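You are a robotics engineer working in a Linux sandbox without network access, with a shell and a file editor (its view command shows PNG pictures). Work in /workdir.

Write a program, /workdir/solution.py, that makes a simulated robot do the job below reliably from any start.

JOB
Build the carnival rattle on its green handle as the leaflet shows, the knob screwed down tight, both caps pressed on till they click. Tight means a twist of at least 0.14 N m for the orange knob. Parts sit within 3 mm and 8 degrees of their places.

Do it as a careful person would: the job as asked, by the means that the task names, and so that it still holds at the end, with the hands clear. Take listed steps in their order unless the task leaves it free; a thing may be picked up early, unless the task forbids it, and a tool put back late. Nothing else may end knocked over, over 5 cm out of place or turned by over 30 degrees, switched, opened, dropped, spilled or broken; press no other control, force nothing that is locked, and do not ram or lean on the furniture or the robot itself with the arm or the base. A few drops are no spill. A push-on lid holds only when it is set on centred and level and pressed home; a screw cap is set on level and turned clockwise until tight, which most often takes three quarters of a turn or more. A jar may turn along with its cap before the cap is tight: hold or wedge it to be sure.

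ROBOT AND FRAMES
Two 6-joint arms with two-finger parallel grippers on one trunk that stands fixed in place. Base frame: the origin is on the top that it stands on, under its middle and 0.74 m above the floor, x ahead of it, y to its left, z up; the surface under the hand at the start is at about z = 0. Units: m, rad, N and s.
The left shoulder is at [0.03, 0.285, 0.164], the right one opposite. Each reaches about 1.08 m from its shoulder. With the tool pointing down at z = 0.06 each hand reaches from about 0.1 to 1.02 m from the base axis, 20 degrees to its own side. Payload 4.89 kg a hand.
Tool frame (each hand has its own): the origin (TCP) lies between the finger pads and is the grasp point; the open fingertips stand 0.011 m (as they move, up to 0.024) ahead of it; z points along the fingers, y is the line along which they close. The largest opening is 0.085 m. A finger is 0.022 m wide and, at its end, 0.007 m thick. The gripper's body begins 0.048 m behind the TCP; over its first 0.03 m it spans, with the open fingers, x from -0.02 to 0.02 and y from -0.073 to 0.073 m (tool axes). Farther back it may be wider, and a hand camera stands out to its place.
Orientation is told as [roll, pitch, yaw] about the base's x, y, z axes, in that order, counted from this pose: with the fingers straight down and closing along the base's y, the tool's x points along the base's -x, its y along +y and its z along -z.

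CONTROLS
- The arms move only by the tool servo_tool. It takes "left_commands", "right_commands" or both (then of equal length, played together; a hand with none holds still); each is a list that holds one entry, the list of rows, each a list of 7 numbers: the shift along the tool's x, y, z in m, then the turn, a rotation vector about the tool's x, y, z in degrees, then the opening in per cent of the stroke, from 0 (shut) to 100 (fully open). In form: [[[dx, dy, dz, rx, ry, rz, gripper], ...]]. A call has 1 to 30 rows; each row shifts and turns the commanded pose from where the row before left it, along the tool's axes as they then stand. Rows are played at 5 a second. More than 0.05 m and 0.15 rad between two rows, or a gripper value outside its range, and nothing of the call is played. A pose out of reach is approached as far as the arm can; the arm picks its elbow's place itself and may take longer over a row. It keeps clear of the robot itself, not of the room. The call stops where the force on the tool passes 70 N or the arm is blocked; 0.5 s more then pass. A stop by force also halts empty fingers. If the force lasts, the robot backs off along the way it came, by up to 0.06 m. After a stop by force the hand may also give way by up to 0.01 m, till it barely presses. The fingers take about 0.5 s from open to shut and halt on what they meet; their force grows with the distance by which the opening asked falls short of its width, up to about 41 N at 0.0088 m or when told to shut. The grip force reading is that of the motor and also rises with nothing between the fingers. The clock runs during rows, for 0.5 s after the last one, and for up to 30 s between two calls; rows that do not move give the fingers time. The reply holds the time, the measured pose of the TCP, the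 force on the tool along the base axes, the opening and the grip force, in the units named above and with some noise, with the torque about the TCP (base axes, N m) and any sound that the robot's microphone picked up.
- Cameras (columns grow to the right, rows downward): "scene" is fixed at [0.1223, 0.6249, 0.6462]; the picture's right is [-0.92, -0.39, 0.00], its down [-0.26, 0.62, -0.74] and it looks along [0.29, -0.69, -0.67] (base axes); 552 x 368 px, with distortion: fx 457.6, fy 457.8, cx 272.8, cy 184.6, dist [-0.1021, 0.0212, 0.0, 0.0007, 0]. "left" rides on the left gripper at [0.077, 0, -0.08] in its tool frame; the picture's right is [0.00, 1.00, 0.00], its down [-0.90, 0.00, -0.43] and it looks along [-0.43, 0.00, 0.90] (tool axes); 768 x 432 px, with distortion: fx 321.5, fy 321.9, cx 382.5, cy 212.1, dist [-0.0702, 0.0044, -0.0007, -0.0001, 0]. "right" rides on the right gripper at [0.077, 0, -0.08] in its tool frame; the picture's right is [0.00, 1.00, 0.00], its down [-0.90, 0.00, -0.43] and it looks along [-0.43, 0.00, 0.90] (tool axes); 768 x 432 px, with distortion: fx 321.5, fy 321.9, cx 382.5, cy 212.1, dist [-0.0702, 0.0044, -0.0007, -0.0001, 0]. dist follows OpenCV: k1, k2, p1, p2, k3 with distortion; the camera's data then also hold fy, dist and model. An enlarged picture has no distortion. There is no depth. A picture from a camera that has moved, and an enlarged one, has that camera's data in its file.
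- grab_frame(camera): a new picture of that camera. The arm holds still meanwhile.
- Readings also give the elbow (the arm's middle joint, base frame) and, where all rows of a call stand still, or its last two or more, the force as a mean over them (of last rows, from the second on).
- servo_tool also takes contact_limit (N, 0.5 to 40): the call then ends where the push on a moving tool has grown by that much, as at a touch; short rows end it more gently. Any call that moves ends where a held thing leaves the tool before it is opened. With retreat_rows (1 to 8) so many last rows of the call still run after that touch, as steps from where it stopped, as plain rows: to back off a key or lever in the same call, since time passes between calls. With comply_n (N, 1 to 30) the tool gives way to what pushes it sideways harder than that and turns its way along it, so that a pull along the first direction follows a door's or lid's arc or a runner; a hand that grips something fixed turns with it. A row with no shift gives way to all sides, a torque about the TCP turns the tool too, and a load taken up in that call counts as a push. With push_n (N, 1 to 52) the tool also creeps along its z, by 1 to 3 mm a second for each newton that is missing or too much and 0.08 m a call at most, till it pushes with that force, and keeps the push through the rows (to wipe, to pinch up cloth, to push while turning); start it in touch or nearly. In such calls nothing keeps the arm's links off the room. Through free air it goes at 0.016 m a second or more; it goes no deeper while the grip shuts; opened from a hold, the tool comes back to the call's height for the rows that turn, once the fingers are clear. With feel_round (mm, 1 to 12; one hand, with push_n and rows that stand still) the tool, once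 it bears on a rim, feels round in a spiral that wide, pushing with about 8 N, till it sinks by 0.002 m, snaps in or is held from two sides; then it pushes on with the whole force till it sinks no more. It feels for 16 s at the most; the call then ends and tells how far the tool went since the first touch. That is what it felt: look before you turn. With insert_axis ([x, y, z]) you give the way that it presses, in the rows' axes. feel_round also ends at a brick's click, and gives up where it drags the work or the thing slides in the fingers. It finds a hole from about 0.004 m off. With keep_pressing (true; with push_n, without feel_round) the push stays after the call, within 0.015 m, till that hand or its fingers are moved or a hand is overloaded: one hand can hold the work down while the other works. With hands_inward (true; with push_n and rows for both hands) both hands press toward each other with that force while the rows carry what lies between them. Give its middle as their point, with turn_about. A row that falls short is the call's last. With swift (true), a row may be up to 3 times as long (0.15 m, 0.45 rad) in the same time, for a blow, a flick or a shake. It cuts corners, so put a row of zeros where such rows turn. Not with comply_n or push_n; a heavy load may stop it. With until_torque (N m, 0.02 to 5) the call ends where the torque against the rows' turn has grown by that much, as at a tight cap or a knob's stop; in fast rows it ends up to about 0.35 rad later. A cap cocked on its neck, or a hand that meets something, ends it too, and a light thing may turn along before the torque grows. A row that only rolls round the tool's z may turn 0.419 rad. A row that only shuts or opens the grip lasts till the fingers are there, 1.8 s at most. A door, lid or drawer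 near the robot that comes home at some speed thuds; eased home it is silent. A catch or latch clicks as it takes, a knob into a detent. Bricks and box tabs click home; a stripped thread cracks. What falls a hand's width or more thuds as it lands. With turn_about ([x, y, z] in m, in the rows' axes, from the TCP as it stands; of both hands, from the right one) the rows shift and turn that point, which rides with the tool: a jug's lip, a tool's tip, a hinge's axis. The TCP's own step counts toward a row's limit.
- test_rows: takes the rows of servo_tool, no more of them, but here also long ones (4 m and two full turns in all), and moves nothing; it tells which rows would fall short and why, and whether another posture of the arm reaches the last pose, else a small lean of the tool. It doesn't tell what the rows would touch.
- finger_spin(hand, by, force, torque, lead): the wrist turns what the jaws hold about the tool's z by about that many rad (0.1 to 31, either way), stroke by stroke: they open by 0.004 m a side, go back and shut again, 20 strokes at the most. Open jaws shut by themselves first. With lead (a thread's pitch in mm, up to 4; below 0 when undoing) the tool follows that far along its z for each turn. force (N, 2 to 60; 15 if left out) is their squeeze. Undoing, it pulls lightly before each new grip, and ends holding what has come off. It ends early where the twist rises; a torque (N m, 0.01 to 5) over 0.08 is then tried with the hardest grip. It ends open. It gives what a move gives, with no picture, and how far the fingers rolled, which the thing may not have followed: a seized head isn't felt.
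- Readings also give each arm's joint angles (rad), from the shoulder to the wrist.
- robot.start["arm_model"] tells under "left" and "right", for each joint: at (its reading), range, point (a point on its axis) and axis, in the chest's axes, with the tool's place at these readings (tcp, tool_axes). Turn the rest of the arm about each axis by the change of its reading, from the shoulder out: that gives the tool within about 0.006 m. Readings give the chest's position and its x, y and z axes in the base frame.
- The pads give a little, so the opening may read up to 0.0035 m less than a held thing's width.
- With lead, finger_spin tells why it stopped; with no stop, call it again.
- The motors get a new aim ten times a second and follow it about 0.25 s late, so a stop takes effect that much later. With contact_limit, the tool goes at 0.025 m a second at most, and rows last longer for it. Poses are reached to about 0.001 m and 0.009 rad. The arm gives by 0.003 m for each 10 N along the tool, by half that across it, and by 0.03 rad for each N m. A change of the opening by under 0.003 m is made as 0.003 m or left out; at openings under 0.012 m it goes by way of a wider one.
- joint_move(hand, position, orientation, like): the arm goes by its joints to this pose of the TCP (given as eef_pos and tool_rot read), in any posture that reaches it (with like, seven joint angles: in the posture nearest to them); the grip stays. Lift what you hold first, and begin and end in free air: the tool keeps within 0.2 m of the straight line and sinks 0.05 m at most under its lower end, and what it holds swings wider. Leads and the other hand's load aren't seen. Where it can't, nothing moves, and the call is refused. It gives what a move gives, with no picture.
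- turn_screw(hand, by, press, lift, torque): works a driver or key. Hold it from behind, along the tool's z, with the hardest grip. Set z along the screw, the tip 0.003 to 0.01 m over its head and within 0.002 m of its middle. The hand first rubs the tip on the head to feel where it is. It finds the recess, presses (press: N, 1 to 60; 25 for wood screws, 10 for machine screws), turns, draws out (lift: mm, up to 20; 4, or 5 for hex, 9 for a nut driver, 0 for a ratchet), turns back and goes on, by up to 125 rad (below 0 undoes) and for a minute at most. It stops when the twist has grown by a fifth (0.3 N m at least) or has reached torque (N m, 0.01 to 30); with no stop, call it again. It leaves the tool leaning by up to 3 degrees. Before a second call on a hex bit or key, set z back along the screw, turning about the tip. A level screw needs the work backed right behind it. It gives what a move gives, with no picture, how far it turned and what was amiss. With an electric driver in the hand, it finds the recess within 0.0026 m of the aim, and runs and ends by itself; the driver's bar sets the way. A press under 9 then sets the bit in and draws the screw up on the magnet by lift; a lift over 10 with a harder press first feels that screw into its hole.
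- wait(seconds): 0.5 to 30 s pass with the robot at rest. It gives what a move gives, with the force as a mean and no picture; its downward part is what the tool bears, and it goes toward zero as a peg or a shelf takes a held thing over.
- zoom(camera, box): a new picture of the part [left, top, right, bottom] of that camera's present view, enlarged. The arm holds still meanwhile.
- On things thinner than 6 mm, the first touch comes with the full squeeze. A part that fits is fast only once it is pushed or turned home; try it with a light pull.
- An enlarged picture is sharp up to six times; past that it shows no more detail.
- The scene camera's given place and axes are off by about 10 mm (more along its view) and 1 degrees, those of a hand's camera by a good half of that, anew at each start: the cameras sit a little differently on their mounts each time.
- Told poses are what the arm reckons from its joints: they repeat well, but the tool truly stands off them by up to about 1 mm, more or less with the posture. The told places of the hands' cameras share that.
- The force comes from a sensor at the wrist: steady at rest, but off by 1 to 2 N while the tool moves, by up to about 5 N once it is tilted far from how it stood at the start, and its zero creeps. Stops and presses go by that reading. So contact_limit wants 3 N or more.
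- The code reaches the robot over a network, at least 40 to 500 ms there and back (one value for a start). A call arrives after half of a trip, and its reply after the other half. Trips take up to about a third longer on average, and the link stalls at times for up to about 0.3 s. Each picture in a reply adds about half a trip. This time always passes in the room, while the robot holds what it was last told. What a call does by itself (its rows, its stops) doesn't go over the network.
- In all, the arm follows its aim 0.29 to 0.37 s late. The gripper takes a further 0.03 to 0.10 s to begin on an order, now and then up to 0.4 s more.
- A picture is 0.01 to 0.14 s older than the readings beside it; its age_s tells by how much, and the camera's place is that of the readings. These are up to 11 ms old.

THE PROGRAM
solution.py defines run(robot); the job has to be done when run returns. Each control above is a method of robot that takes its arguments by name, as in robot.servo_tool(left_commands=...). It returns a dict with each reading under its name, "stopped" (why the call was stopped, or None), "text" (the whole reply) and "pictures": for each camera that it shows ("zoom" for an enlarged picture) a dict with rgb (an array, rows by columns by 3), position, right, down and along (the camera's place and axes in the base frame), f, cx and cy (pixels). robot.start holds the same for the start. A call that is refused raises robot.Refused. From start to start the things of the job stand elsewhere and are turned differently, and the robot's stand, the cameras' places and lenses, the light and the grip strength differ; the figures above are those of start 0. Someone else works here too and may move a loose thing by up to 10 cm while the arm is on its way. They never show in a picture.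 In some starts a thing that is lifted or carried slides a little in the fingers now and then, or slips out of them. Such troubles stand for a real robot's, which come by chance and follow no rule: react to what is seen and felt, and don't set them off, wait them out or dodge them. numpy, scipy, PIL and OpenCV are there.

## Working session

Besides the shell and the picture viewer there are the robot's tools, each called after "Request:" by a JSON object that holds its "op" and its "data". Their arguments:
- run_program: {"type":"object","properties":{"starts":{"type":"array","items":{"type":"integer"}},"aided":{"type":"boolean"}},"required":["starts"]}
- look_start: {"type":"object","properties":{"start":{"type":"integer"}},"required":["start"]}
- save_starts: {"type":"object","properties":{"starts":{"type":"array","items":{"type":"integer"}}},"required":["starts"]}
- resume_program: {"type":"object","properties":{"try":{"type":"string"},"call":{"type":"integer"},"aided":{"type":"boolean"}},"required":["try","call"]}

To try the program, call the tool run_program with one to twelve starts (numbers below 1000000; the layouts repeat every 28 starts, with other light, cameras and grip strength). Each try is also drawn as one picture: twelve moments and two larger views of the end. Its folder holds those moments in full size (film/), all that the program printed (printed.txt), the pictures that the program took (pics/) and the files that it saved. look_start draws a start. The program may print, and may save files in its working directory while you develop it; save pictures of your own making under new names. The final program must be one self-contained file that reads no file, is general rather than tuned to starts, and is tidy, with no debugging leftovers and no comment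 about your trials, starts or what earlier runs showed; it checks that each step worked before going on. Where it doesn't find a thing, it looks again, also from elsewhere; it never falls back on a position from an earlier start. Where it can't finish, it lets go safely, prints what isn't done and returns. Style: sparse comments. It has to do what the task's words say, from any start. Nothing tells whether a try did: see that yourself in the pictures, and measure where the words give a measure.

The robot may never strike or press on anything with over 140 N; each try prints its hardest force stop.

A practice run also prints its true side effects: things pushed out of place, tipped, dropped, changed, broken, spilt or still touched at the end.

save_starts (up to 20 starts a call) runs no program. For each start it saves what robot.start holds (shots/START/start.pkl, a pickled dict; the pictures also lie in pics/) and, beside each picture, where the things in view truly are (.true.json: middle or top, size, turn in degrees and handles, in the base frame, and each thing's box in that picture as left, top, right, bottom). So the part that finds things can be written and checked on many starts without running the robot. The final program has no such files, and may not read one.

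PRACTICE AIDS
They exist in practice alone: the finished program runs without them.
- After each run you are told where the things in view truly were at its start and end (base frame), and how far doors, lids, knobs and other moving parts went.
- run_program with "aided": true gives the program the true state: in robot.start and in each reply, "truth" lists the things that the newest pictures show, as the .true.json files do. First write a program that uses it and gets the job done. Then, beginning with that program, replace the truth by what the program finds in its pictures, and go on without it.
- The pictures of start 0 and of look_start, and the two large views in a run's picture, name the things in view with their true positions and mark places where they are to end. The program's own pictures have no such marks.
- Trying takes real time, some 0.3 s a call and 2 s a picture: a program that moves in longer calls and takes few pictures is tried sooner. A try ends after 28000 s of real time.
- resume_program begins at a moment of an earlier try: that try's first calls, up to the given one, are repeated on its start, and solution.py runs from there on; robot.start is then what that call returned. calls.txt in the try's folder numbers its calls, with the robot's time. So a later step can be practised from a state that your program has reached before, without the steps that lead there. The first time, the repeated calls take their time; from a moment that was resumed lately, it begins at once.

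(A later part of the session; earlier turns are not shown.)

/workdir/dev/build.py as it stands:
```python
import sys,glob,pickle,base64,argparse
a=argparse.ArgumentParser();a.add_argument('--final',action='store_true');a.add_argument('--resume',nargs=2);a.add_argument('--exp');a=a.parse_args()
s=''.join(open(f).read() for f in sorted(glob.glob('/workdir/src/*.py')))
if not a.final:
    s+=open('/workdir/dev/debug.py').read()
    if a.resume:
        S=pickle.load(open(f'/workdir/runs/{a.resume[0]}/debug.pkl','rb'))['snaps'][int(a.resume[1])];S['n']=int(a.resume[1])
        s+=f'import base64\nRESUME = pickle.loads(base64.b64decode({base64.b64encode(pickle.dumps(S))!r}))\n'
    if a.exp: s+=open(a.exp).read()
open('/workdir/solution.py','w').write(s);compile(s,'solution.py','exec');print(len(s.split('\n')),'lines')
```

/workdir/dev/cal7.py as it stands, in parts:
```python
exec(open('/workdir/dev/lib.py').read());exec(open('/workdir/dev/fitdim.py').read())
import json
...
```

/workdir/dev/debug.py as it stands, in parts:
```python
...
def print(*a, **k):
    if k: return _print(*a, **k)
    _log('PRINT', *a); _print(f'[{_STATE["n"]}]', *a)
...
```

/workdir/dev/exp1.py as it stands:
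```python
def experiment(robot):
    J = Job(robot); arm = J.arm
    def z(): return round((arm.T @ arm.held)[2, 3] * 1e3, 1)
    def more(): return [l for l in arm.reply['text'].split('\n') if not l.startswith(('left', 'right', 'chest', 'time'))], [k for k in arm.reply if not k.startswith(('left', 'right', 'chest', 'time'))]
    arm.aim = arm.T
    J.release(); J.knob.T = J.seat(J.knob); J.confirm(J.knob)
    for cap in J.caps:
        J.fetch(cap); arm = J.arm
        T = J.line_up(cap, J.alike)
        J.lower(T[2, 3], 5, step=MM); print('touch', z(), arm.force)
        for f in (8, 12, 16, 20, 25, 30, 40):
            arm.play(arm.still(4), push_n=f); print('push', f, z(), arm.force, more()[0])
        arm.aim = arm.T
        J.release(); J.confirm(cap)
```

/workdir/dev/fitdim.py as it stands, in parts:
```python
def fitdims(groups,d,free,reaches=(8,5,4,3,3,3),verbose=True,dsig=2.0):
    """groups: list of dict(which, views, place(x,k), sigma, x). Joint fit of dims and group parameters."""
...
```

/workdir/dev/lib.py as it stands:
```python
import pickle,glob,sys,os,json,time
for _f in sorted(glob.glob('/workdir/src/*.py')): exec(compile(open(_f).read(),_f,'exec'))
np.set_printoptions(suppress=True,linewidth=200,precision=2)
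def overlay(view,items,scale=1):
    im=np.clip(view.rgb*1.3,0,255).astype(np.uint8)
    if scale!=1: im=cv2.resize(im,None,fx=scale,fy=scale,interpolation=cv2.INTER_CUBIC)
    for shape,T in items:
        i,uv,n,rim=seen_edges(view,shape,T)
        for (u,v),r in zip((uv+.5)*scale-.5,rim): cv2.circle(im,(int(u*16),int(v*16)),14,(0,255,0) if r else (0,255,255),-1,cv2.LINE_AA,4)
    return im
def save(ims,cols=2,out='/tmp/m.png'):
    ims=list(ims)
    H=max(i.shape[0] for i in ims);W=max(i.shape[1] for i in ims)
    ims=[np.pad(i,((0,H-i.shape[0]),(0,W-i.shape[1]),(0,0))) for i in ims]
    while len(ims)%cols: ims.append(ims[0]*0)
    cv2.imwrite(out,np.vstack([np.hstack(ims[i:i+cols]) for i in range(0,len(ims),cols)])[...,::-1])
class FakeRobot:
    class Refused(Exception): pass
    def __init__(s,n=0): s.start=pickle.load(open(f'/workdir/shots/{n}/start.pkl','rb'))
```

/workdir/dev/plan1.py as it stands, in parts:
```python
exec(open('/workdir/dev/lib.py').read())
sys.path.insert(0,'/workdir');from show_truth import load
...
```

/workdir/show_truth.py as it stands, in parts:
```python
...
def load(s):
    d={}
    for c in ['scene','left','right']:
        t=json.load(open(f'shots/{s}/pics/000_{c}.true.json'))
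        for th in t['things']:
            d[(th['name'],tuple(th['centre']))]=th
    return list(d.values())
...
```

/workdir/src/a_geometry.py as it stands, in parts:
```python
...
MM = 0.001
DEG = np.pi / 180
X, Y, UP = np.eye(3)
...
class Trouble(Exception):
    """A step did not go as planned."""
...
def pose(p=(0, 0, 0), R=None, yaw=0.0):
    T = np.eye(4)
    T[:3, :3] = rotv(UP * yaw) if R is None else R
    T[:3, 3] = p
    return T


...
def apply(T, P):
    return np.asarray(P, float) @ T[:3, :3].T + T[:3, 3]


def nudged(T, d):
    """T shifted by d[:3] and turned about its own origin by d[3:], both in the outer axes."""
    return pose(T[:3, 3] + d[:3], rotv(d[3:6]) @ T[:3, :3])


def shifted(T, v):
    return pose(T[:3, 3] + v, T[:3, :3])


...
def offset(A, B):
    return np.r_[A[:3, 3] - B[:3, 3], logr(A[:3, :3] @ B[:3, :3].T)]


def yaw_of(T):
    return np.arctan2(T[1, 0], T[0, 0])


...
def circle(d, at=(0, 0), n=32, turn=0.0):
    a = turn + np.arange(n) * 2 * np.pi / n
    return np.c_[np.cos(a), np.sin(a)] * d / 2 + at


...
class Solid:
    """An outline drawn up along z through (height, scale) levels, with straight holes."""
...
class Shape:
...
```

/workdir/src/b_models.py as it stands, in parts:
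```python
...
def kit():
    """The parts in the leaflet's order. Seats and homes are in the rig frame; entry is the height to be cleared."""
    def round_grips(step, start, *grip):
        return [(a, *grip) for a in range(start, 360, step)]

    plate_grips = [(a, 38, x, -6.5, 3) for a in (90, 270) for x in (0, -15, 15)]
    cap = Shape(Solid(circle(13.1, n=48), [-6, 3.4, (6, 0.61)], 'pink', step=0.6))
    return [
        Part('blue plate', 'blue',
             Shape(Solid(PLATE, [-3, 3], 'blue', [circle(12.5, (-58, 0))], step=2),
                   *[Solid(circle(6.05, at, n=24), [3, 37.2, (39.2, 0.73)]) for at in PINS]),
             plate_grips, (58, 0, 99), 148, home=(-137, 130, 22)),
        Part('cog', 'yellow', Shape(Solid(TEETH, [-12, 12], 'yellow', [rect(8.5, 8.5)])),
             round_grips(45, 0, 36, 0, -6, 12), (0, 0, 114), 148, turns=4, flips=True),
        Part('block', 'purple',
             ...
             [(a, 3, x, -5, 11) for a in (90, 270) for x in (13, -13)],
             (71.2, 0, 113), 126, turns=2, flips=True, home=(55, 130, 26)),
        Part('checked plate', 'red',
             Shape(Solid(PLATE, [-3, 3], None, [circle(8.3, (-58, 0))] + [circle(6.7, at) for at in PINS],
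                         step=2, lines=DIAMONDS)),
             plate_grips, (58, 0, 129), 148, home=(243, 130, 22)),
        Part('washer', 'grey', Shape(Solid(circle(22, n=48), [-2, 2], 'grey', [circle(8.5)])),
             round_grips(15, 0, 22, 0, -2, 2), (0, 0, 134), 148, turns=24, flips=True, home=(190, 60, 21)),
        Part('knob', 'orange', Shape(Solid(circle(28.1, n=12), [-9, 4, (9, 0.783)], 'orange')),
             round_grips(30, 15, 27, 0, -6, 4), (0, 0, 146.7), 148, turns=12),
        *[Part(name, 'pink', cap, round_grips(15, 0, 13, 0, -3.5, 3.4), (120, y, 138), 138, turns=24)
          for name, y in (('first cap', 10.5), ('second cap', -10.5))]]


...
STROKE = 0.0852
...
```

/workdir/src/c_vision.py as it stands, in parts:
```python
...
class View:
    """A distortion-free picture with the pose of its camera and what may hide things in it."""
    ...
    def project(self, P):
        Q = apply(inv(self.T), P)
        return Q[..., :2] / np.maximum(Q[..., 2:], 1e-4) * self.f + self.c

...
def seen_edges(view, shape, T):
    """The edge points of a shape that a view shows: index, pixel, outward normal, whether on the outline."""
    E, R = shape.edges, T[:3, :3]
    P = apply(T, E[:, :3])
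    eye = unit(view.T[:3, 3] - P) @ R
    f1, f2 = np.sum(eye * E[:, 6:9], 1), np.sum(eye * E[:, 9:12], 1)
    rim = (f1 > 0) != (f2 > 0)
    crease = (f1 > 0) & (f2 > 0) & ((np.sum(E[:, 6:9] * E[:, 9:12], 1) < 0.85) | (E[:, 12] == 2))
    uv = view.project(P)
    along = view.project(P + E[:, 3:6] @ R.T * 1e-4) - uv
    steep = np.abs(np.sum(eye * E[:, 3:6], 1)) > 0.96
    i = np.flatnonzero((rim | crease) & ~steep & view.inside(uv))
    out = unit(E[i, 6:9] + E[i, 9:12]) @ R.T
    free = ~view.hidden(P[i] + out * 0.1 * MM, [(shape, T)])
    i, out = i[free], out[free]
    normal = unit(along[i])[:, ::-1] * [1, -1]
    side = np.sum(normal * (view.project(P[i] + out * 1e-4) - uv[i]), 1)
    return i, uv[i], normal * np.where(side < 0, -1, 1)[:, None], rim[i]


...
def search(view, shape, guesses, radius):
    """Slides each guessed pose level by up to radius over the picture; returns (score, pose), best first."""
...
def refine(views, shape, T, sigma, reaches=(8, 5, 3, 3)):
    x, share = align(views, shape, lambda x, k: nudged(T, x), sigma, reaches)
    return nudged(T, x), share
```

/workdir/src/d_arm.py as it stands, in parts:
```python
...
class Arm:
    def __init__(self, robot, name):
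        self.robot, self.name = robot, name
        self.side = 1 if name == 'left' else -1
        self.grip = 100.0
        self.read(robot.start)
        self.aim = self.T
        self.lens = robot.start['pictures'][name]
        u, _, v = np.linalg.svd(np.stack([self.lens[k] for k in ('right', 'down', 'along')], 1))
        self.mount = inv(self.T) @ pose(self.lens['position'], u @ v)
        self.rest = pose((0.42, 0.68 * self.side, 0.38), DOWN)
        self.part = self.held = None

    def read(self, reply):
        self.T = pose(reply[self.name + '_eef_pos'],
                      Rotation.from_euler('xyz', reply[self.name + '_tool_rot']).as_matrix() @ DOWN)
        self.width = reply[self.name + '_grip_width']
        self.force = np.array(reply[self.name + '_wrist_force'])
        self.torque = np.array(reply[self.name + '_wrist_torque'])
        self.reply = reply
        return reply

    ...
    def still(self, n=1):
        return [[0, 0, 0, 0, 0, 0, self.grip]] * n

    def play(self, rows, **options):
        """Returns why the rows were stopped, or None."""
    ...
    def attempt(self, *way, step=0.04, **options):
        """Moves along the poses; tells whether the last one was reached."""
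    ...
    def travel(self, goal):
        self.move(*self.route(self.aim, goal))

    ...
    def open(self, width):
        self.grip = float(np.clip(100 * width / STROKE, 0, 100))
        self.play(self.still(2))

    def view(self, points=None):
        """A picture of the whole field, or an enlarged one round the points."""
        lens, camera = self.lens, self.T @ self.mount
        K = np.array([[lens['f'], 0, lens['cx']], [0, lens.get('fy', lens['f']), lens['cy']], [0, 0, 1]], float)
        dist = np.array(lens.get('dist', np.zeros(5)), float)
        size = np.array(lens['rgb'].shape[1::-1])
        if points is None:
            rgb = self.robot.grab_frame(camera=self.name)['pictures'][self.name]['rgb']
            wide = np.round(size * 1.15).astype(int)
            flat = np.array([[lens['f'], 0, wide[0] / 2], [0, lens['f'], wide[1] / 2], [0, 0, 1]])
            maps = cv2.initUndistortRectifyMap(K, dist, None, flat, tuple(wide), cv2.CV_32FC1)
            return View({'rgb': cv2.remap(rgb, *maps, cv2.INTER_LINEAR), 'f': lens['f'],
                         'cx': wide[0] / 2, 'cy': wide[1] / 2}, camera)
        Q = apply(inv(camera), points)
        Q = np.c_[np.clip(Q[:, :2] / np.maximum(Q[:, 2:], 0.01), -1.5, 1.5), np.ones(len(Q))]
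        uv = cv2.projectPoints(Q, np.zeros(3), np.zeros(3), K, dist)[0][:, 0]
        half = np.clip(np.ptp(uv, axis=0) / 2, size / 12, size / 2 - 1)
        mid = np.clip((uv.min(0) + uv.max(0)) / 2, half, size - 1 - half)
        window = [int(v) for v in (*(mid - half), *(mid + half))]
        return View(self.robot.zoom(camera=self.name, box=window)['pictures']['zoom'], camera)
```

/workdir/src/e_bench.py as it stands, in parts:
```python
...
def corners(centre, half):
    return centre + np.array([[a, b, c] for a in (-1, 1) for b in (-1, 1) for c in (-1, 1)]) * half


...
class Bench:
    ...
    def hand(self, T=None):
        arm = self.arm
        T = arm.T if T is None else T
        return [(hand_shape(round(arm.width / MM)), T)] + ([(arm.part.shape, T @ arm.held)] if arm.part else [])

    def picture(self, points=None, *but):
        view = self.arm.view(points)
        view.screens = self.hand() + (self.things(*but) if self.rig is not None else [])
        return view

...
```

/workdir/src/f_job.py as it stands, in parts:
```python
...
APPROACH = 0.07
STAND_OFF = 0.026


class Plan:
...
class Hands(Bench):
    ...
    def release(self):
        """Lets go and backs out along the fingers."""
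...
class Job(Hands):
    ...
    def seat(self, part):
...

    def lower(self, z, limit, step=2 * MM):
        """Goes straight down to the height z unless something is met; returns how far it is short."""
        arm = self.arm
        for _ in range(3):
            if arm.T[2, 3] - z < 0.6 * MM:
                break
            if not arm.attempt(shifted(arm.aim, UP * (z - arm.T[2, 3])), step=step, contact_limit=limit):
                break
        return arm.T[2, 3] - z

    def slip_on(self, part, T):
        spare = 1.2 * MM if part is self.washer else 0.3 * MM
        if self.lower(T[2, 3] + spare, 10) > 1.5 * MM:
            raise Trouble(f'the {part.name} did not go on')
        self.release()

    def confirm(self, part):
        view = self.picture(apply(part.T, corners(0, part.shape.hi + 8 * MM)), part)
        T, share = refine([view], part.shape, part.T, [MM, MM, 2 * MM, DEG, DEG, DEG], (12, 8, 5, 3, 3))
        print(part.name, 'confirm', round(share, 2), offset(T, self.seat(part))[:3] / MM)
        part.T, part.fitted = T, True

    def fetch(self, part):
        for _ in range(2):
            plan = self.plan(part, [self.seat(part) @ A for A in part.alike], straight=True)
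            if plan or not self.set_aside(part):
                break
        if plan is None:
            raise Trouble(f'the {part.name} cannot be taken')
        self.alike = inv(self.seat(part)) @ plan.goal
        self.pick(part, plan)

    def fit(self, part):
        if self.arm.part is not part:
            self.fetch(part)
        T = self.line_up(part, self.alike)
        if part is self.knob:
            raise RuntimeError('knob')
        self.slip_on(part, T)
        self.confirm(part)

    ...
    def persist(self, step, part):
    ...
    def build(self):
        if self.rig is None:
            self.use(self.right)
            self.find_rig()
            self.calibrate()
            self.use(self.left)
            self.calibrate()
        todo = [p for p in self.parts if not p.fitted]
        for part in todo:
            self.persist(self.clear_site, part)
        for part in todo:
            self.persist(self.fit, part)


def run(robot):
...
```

View /tmp/m.png

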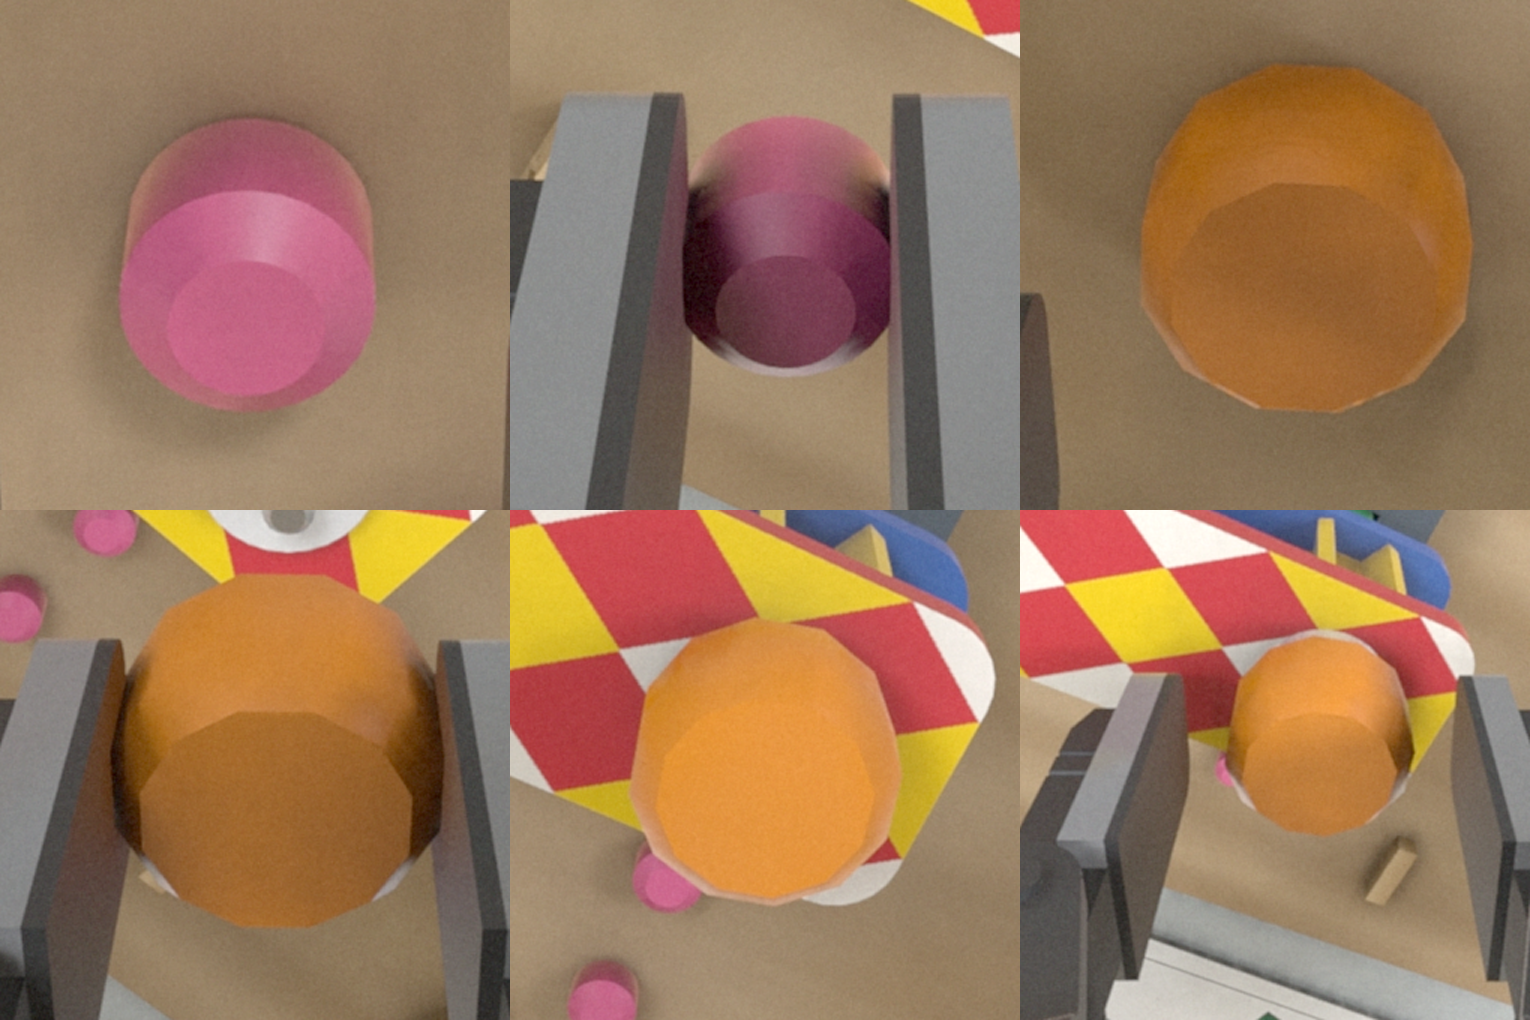

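```bash
cd /workdir && cat >> dev/lib.py <<'E'
def load_run(run):
    D=pickle.load(open(f'/workdir/runs/{run}/debug.pkl','rb'))
    files=sorted(glob.glob(f'/workdir/runs/{run}/pics/*.png'),key=lambda f:int(os.path.basename(f).split('_')[0]))
    files=[f for f in files if not os.path.basename(f).startswith('000')]
    D['files']=dict(zip(sorted(D['views']),files[-len(D['views']):])) if len(files)>=len(D['views']) else None
    return D
def job_at(S):
    J=Job(FakeRobot(0));J.rig,J.handle,J.arm=S['rig'],S['handle'],S['arm'] and getattr(J,S['arm'])
    for p,d in zip(J.parts,S['parts']): p.__dict__.update(d)
    for a,d in zip((J.left,J.right),S['arms']):
        a.__dict__.update({k:v for k,v in d.items() if k!='lens'});a.part=None if d['part'] is None else J.parts[d['part']]
        a.lens=dict(d['lens'],rgb=np.zeros(d['lens']['shape']))
    J.__dict__.update(S.get('extra',{}))
    return J
def view_at(D,n):
    d=D['views'][n];J=job_at(d['state']);J.arm.T,J.arm.width=d['tool'],d['w']
    rgb=cv2.imread(D['files'][n])[...,::-1].copy()
    if 'zoom' not in D['files'][n]:
        lens=J.arm.lens;K=np.array([[lens['f'],0,lens['cx']],[0,lens['fy'],lens['cy']],[0,0,1]],float)
        wide=np.round(np.array(rgb.shape[1::-1])*1.15).astype(int);flat=np.array([[lens['f'],0,wide[0]/2],[0,lens['f'],wide[1]/2],[0,0,1]])
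        rgb=cv2.remap(rgb,*cv2.initUndistortRectifyMap(K,np.array(lens['dist'],float),None,flat,tuple(wide),cv2.CV_32FC1),cv2.INTER_LINEAR)
    return J,View(dict(rgb=rgb,f=d['f'],cx=d['c'][0],cy=d['c'][1]),d['T'])
E
cat > dev/fit2.py <<'E'
exec(open('/workdir/dev/lib.py').read());exec(open('/workdir/dev/fitdim.py').read())
def build(d,w):
    if w=='cap': return Shape(Solid(circle(13,n=48),[(-6,d['cb']/13),(d['cz'],d['cs']/13),(d['ch'],d['ct']/13)],None,step=0.6))
    return Shape(Solid(circle(28,n=12),[(-9,d['kb']/28),(d['kz'],d['ks']/28),(d['kh'],d['kt']/28)],None,step=0.93))
d=dict(cb=12.6,cz=3.4,cs=13.1,ch=6,ct=8,kb=27.5,kz=4,ks=28.1,kh=9,kt=22)
G=[];R={r:load_run(r) for r in('011_start0','011_start6','012_start0','016_start0')}
def add(which,run,n,T,sigma):
    J,v=view_at(R[run],n);v.screens=J.hand()[:1];T=T(J)
    sh=build(d,which);T=search(v,J.knob.shape if which=='knob' else J.caps[0].shape,[T],4*MM)[0][1]
    G.append(dict(which=which,views=[v],place=lambda x,k:nudged(T,x),sigma=sigma,x=np.zeros(6)))
flat=[MM,MM,.15*MM,.1*DEG,.1*DEG,3*DEG]
lvl=lambda T,z:pose([*T[:2,3],z],yaw=yaw_of(T))
add('cap','016_start0',202,lambda J:lvl(J.caps[0].T,.0173),flat)
add('cap','016_start0',210,lambda J:J.arm.T@J.arm.held,[MM,MM,.5*MM,.5*DEG,.5*DEG,1e-4])
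add('knob','012_start0',175,lambda J:lvl(J.knob.T,.0203),flat)
add('knob','012_start0',183,lambda J:J.arm.T@J.arm.held,[MM,MM,.5*MM,.5*DEG,.5*DEG,DEG])
add('knob','016_start0',197,lambda J:lvl(J.knob.T,.147),[MM,MM,.5*MM,.5*DEG,.5*DEG,5*DEG])
for run in('011_start0','011_start6'):
    ns=sorted(R[run]['views'])
    for n in ns:
        t=R[run]['views'][n]['tag']
        if t.startswith('scan/identify') and('cap' in t or 'knob' in t):
            S=R[run]['views'][ns[ns.index(n)+1]]['state'];k={'knob':6,'first cap':7,'second cap':8}[t.split(':')[1]];T=S['parts'][k]['T']
            if T is not None and T[2,2]>.999: add('knob' if k==6 else 'cap',run,n,lambda J:lvl(T,.0203 if k==6 else .0173),flat)
d=fitdims(G,d,list(d),(10,8,5,4,3,3,3))
print([(g['which'],round(g['share'],2),round(g['med'],2)) for g in G])
ims=[]
for g in G:
    v=g['views'][0];T=g['place'](g['x'],0);u,w=v.project(T[:3,3]).astype(int);im=overlay(v,[(build(d,g['which']),T)])
    ims.append(np.pad(im,((200,200),(200,200),(0,0)))[w+10:w+390,u+10:u+390])
save(ims[:8],4)
E
python3 dev/fit2.py
```

```text
{'cb': (13.18, 0.09), 'cz': (2.19, 0.13), 'cs': (13.29, 0.04), 'ch': (4.73, 0.13), 'ct': (8.03, 0.04), 'kb': (28.12, 0.12), 'kz': (3.42, 0.15), 'ks': (28.34, 0.07), 'kh': (7.51, 0.14), 'kt': (22.24, 0.05)}
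[('cap', np.float64(0.97), np.float64(0.2)), ('cap', np.float64(0.88), np.float64(0.22)), ('knob', np.float64(0.8), np.float64(0.32)), ('knob', np.float64(0.85), np.float64(0.23)), ('knob', np.float64(0.81), np.float64(0.17)), ('knob', np.float64(0.82), np.float64(0.33)), ('cap', np.float64(0.96), np.float64(0.1)), ('cap', np.float64(0.92), np.float64(0.11)), ('knob', np.float64(0.78), np.float64(0.22)), ('cap', np.float64(0.97), np.float64(0.09)), ('cap', np.float64(0.96), np.float64(0.13))]
```

View /tmp/m.png

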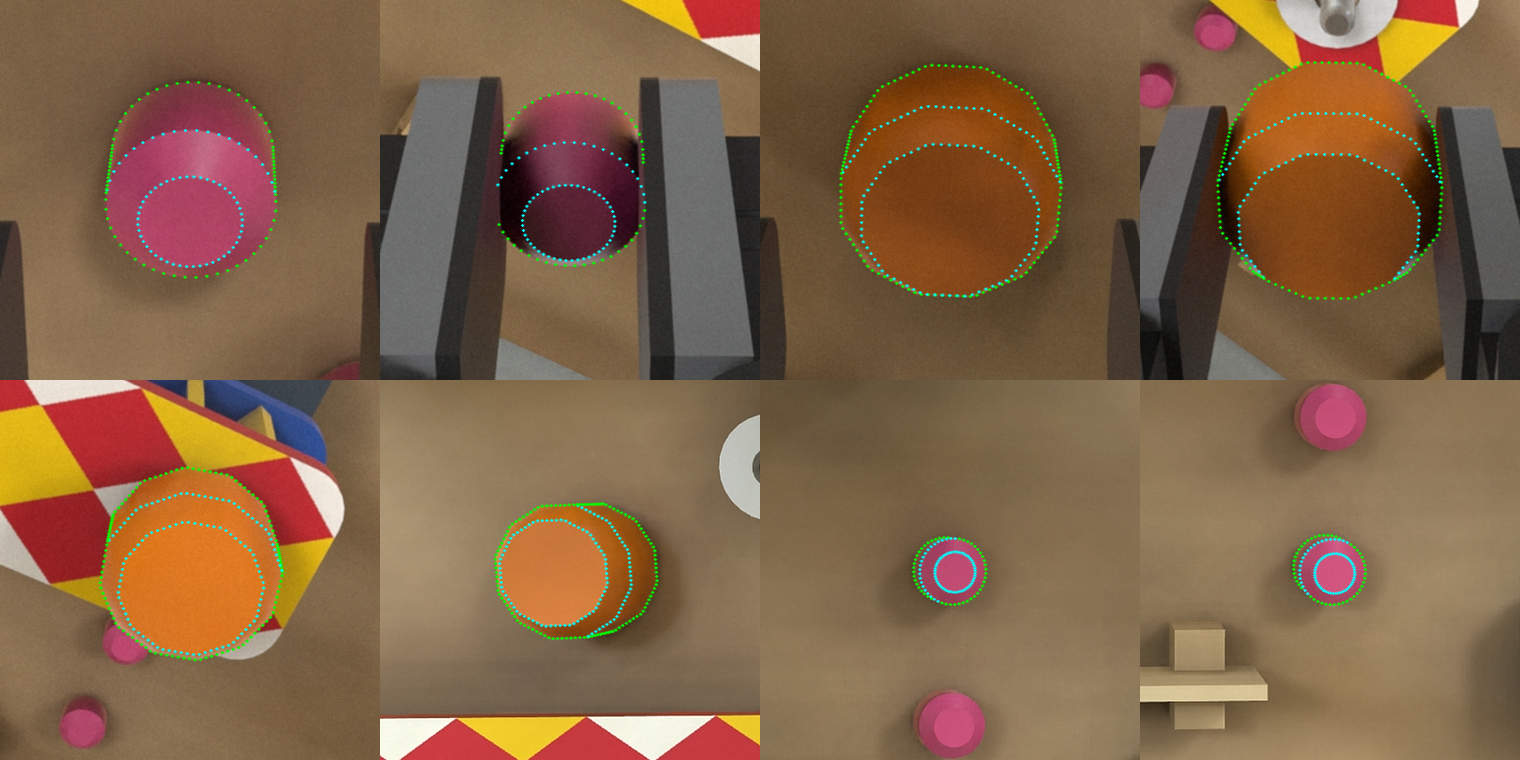

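```bash
cd /workdir && python3 - <<'E'
p='src/b_models.py';s=open(p).read()
s=s.replace("Solid(circle(13.1, n=48), [-6, 3.4, (6, 0.61)], 'pink', step=0.6)","Solid(circle(13.1, n=48), [(-6, 0.8), -4.7, 3.5, (6, 0.61)], 'pink', step=0.6)")
s=s.replace("[-9, 4, (9, 0.783)]","[(-9, 0.89), -7.5, 5, (9, 0.783)]")
s=s.replace("27, 0, -6, 4)","27, 0, -6, 5)").replace("13, 0, -3.5, 3.4)","13, 0, -3.5, 3.5)")
open(p,'w').write(s)
p='src/c_vision.py';s=open(p).read()
s=s.replace("1) < 0.85) | (E[:, 12] == 2))","1) < 0.78) | (E[:, 12] == 2))")
open(p,'w').write(s)
E
python3 dev/build.py --resume 014_start0 193 --exp dev/exp1.py
```

```text
1311 lines
```

Request:
{"op": "resume_program", "data": {"try": "014_start0", "call": 193}}

```text
start 0: the program ran to its end; ended at 520 s after 33 calls; force stops 0; side effects: none; picture: runs/017_start0/film.png
truly, at the start (base frame, m): blue side plate middle [0.368, 0.122, 0.04], turned -90.0 degrees; yellow cog middle [0.288, -0.091, 0.023], turned -177.0 degrees; purple slotted block middle [0.269, 0.228, 0.023], turned -84.0 degrees; thin wooden tongue middle [0.368, -0.07, 0.026], turned -90.0 degrees; red checked side plate middle [0.368, -0.258, 0.022], turned -90.0 degrees; white washer middle [0.298, -0.205, 0.021], turned -90.0 degrees; orange knob middle [0.319, -0.248, 0.02], turned 16.0 degrees; pink cap middle [0.347, 0.002, 0.017], turned 171.0 degrees; pink cap middle [0.316, 0.002, 0.017], turned 161.0 degrees; rattle leaflet middle [0.549, 0.009, 0.133], turned -92.0 degrees; rattle handle middle [0.238, -0.015, 0.082], turned -90.0 degrees
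truly, at the end (base frame, m): blue side plate middle [0.239, -0.073, 0.117], turned -90.0 degrees; yellow cog middle [0.238, -0.015, 0.114], turned 0.0 degrees; purple slotted block middle [0.239, -0.133, 0.114], turned -90.0 degrees; red checked side plate middle [0.239, -0.073, 0.129], turned -90.0 degrees; white washer middle [0.239, -0.015, 0.134], turned -135.0 degrees; orange knob middle [0.238, -0.015, 0.147], turned -1.0 degrees; pink cap middle [0.347, 0.002, 0.017], turned 171.0 degrees; pink cap middle [0.249, -0.134, 0.139], turned -139.0 degrees; rattle work board middle [0.293, -0.07, 0.05], turned -90.0 degrees; rattle leaflet middle [0.549, 0.009, 0.133], turned -92.0 degrees
[197] knob confirm 0.89 [ 0.18  0.69 -0.22]
[217] touch 139.8 [-2.5  0.1  9.9]
[218] push 8 139.8 [-0.8  1.1  7.3] []
[219] push 12 139.1 [-2.5 -0.4 10.1] ['heard: snap']
[220] push 16 139.0 [-2.6 -0.8 17.4] []
[221] push 20 139.0 [-4.7 -1.9 20.8] []
[222] push 25 138.9 [-3.6 -2.  25.4] []
[223] push 30 136.5 [-4.3  0.4 26.1] []
[224] push 40 135.0 [-6.4 -1.1 39. ] []
[226] Traceback (most recent call last):
  File "solution.py", line 1289, in run
    globals().get('experiment', _run)(_Spy(robot))
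    ~~~~~~~~~~~~~~~~~~~~~~~~~~~~~~~~~^^^^^^^^^^^^^
  File "solution.py", line 1310, in experiment
    J.release(); J.confirm(cap)
    ~~~~~~~~~^^
  File "solution.py", line 1257, in g
    r = f(self, *a, **k)
  File "solution.py", line 994, in release
    arm.move(backed(arm.aim, 0.02), step=5 * MM)
    ~~~~~~~~^^^^^^^^^^^^^^^^^^^^^^^^^^^^^^^^^^^^
  File "solution.py", line 558, in move
    raise Trouble(f'the {self.name} arm did not arrive: {self.reply["stopped"]}')
<run_path>.Trouble: the right arm did not arrive: None

[226] end 520 s, cpu 1
```

```bash
cd /workdir && cut -c1-220 runs/017_start0/log.txt | sed -n 22,62p | grep -v '^  '
```

```text
[208 489s] > line_up:first cap
[208 489s] >> sight_guide:first cap:blue plate
[209 492s]   servo r 13  p [ 249.2 -136.4  210.9] r [-0.1 -0.1 30.6] F [0.2 1.2 1.6] M [-0.17  0.04 -0.01] w 0.0129  
[210 492s]    fit 210 line_up:first cap/sight_guide:first cap:blue plate 0.91 131 (array([58.51,  1.34, 99.67]), array([ 0.02, -0.03,  0.23]))
[210 492s] >> measure_hold
[211 492s]    fit 211 line_up:first cap/measure_hold 0.62 133 (array([121.8 ,  12.26, 189.56]), array([ 1.05, -0.03, 60.33]))
[211 492s] held [-0.52 -0.05 21.02] axis [ 0.89 -0.09]
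[212 495s]   servo r 3  p [ 248.8 -135.1  171.2] r [ 0.   0.9 30.6] F [0.1 1.4 2.3] M [-0.21  0.01  0.  ] w 0.0129  
[213 496s]   servo r 4  p [ 249.8 -134.8  171.3] r [ 0.   0.9 30.4] F [0.2 0.8 1.3] M [-0.12  0.03  0.  ] w 0.0129  
[214 498s]   servo r 4  p [ 249.  -134.7  170.9] r [ 0.   0.8 30.3] F [-0.3  1.3  1.3] M [-0.19 -0.05 -0.01] w 0.0129  
[215 502s]   servo r 12 {'contact_limit': 5} p [ 249.3 -134.9  160.9] r [ 0.   0.8 30.3] F [-1.4  0.8  4.8] M [-0.19 -0.14  0.  ] w 0.0129  
[216 503s]   servo r 2 {'contact_limit': 5} p [ 249.4 -134.8  160.8] r [ 0.   0.8 30.3] F [-1.9  0.6  7.3] M [-0.21 -0.13  0.  ] w 0.0129  
[217 504s]   servo r 2 {'contact_limit': 5} p [ 249.6 -134.7  160.8] r [ 0.   0.7 30.3] F [-2.5  0.1  9.9] M [-0.22 -0.11  0.  ] w 0.0129  
[217 504s] PRINT touch 139.8 [-2.5  0.1  9.9]
[218 506s]   servo r 4 {'push_n': 8} p [ 249.2 -134.7  160.8] r [ 0.   0.6 30.3] F [-0.8  1.1  7.3] M [-0.16 -0.16  0.  ] w 0.0129  
[218 506s] PRINT push 8 139.8 [-0.8  1.1  7.3] []
[219 508s]   servo r 4 {'push_n': 12} p [ 249.3 -134.6  160.1] r [ 0.   0.7 30.3] F [-2.5 -0.4 10.1] M [-0.17 -0.07  0.  ] w 0.0129  heard: snap
[219 508s] PRINT push 12 139.1 [-2.5 -0.4 10.1] ['heard: snap']
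[220 509s]   servo r 4 {'push_n': 16} p [ 249.2 -134.6  160. ] r [ 0.   0.6 30.3] F [-2.6 -0.8 17.4] M [-0.17 -0.06 -0.01] w 0.0129  
[220 509s] PRINT push 16 139.0 [-2.6 -0.8 17.4] []
[221 511s]   servo r 4 {'push_n': 20} p [ 249.4 -134.3  160. ] r [ 0.   0.7 30.3] F [-4.7 -1.9 20.8] M [-0.21  0.01  0.  ] w 0.0129  
[221 511s] PRINT push 20 139.0 [-4.7 -1.9 20.8] []
[222 513s]   servo r 4 {'push_n': 25} p [ 249.2 -134.3  159.9] r [ 0.   0.5 30.3] F [-3.6 -2.  25.4] M [-0.2   0.   -0.01] w 0.0129  
[222 513s] PRINT push 25 138.9 [-3.6 -2.  25.4] []
[223 514s]   servo r 4 {'push_n': 30} p [ 249.6 -134.3  157.5] r [ 0.2  0.5 30.3] F [-4.3  0.4 26.1] M [-0.05  0.01  0.  ] w 0.0129  
[223 514s] PRINT push 30 136.5 [-4.3  0.4 26.1] []
[224 516s]   servo r 4 {'push_n': 40} p [ 250.  -134.1  156. ] r [ 0.1  0.4 30.3] F [-6.4 -1.1 39. ] M [-0.12  0.09  0.  ] w 0.0129  
[224 516s] PRINT push 40 135.0 [-6.4 -1.1 39. ] []
[224 516s] > release
[225 518s]   servo r 2  p [ 249.9 -134.1  156.4] r [ 0.1  0.4 30.3] F [0.2 0.7 1.6] M [-0.1   0.02  0.01] w 0.0213  
[226 520s]   servo r 5  p [ 249.4 -134.7  162.4] r [-0.3  0.9 30.3] F [0.1 0.9 1.2] M [-0.14  0.01 -0.02] w 0.0213  
[226 520s] TROUBLE the right arm did not arrive: None
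[226 520s] PRINT Traceback (most recent call last):
```

```bash
cd /workdir && python3 - <<'E'
p='src/b_models.py';s=open(p).read()
s=s.replace("(120, y, 138), 138","(120, y, 139), 138")
open(p,'w').write(s)
p='src/d_arm.py';s=open(p).read()
s=s.replace("""        self.grip = 100.0
""","""        self.grip = 100.0
        self.sounds = ''
""")
s=s.replace("""        self.reply = reply
""","""        self.sounds += ' '.join(line for line in reply.get('text', '').split('\\n') if line.startswith('heard'))
        self.reply = reply
""")
s=s.replace("""    def view(self, points=None):
""","""    def press(self, force):
        \"\"\"Pushes along the tool with that force, then eases off.\"\"\"
        self.play(self.still(6), push_n=force)
        self.play(self.still(4), push_n=3)
        self.aim = self.T

    def view(self, points=None):
""")
open(p,'w').write(s)
p='src/f_job.py';s=open(p).read()
a=s.index("    def lower(");b=s.index("    def fetch")
s=s[:a]+'''    def lower(self, z, limit, step=2 * MM):
        """Goes straight down to the height z unless something is met; returns how far it is short."""
        arm = self.arm
        bearing = arm.force[2] + 0.7 * limit
        for _ in range(3):
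            if arm.T[2, 3] - z < 0.6 * MM or arm.force[2] > bearing:
                break
            if not arm.attempt(shifted(arm.aim, UP * (z - arm.T[2, 3])), step=step, contact_limit=limit):
                break
        return arm.T[2, 3] - z

    def slip_on(self, part, T):
        spare = 1.2 * MM if part is self.washer else 0.3 * MM
        if self.lower(T[2, 3] + spare, 10) > 1.5 * MM:
            raise Trouble(f'the {part.name} did not go on')
        self.release()

    def screw_on(self, part, T):
        arm = self.arm
        if self.lower(T[2, 3], 5, MM) > 5 * MM:
            raise Trouble('the knob did not go onto the stud')
        arm.play(arm.still(4), push_n=6)
        reply = arm.read(self.robot.finger_spin(hand=arm.name, by=31, force=15, torque=TWIST, lead=1))
        arm.aim, arm.grip = arm.T, 100 * arm.width / STROKE
        tight = 'twist' in (reply['stopped'] or '')
        self.release()
        if not tight:
            raise Trouble('the knob did not come tight')

    def press_on(self, part, T):
        arm = self.arm
        arm.sounds = ''
        if self.lower(T[2, 3], 5, MM) > 3 * MM:
            raise Trouble(f'the {part.name} did not go onto its pin')
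        arm.press(21)
        self.release()
        if 'snap' not in arm.sounds:
            raise Trouble(f'the {part.name} did not click')

    def confirm(self, part):
        view = self.picture(apply(part.T, corners(0, part.shape.hi + 8 * MM)), part)
        T, share = refine([view], part.shape, part.T, [MM, MM, 2 * MM, DEG, DEG, DEG], (12, 8, 5, 3, 3))
        miss = offset(T, self.seat(part))[:3]
        if share < 0.5 or np.abs(miss).max() > 2 * MM:
            print(part.name, 'confirm', round(share, 2), miss / MM)
        part.T, part.fitted = T, True

'''+s[b:]
s=s.replace("""        if part is self.knob:
            raise RuntimeError('knob')
        self.slip_on(part, T)
""","""        (self.screw_on if part is self.knob else self.press_on if part in self.caps else self.slip_on)(part, T)
""")
s=s.replace("STAND_OFF = 0.026\n","STAND_OFF = 0.026\nTWIST = 0.25\n")
s=s.replace("""            self.persist(self.fit, part)
""","""            self.persist(self.fit, part)
        self.arm.travel(self.arm.rest)
""")
open(p,'w').write(s)
E
python3 dev/build.py
```

```text
1328 lines
```

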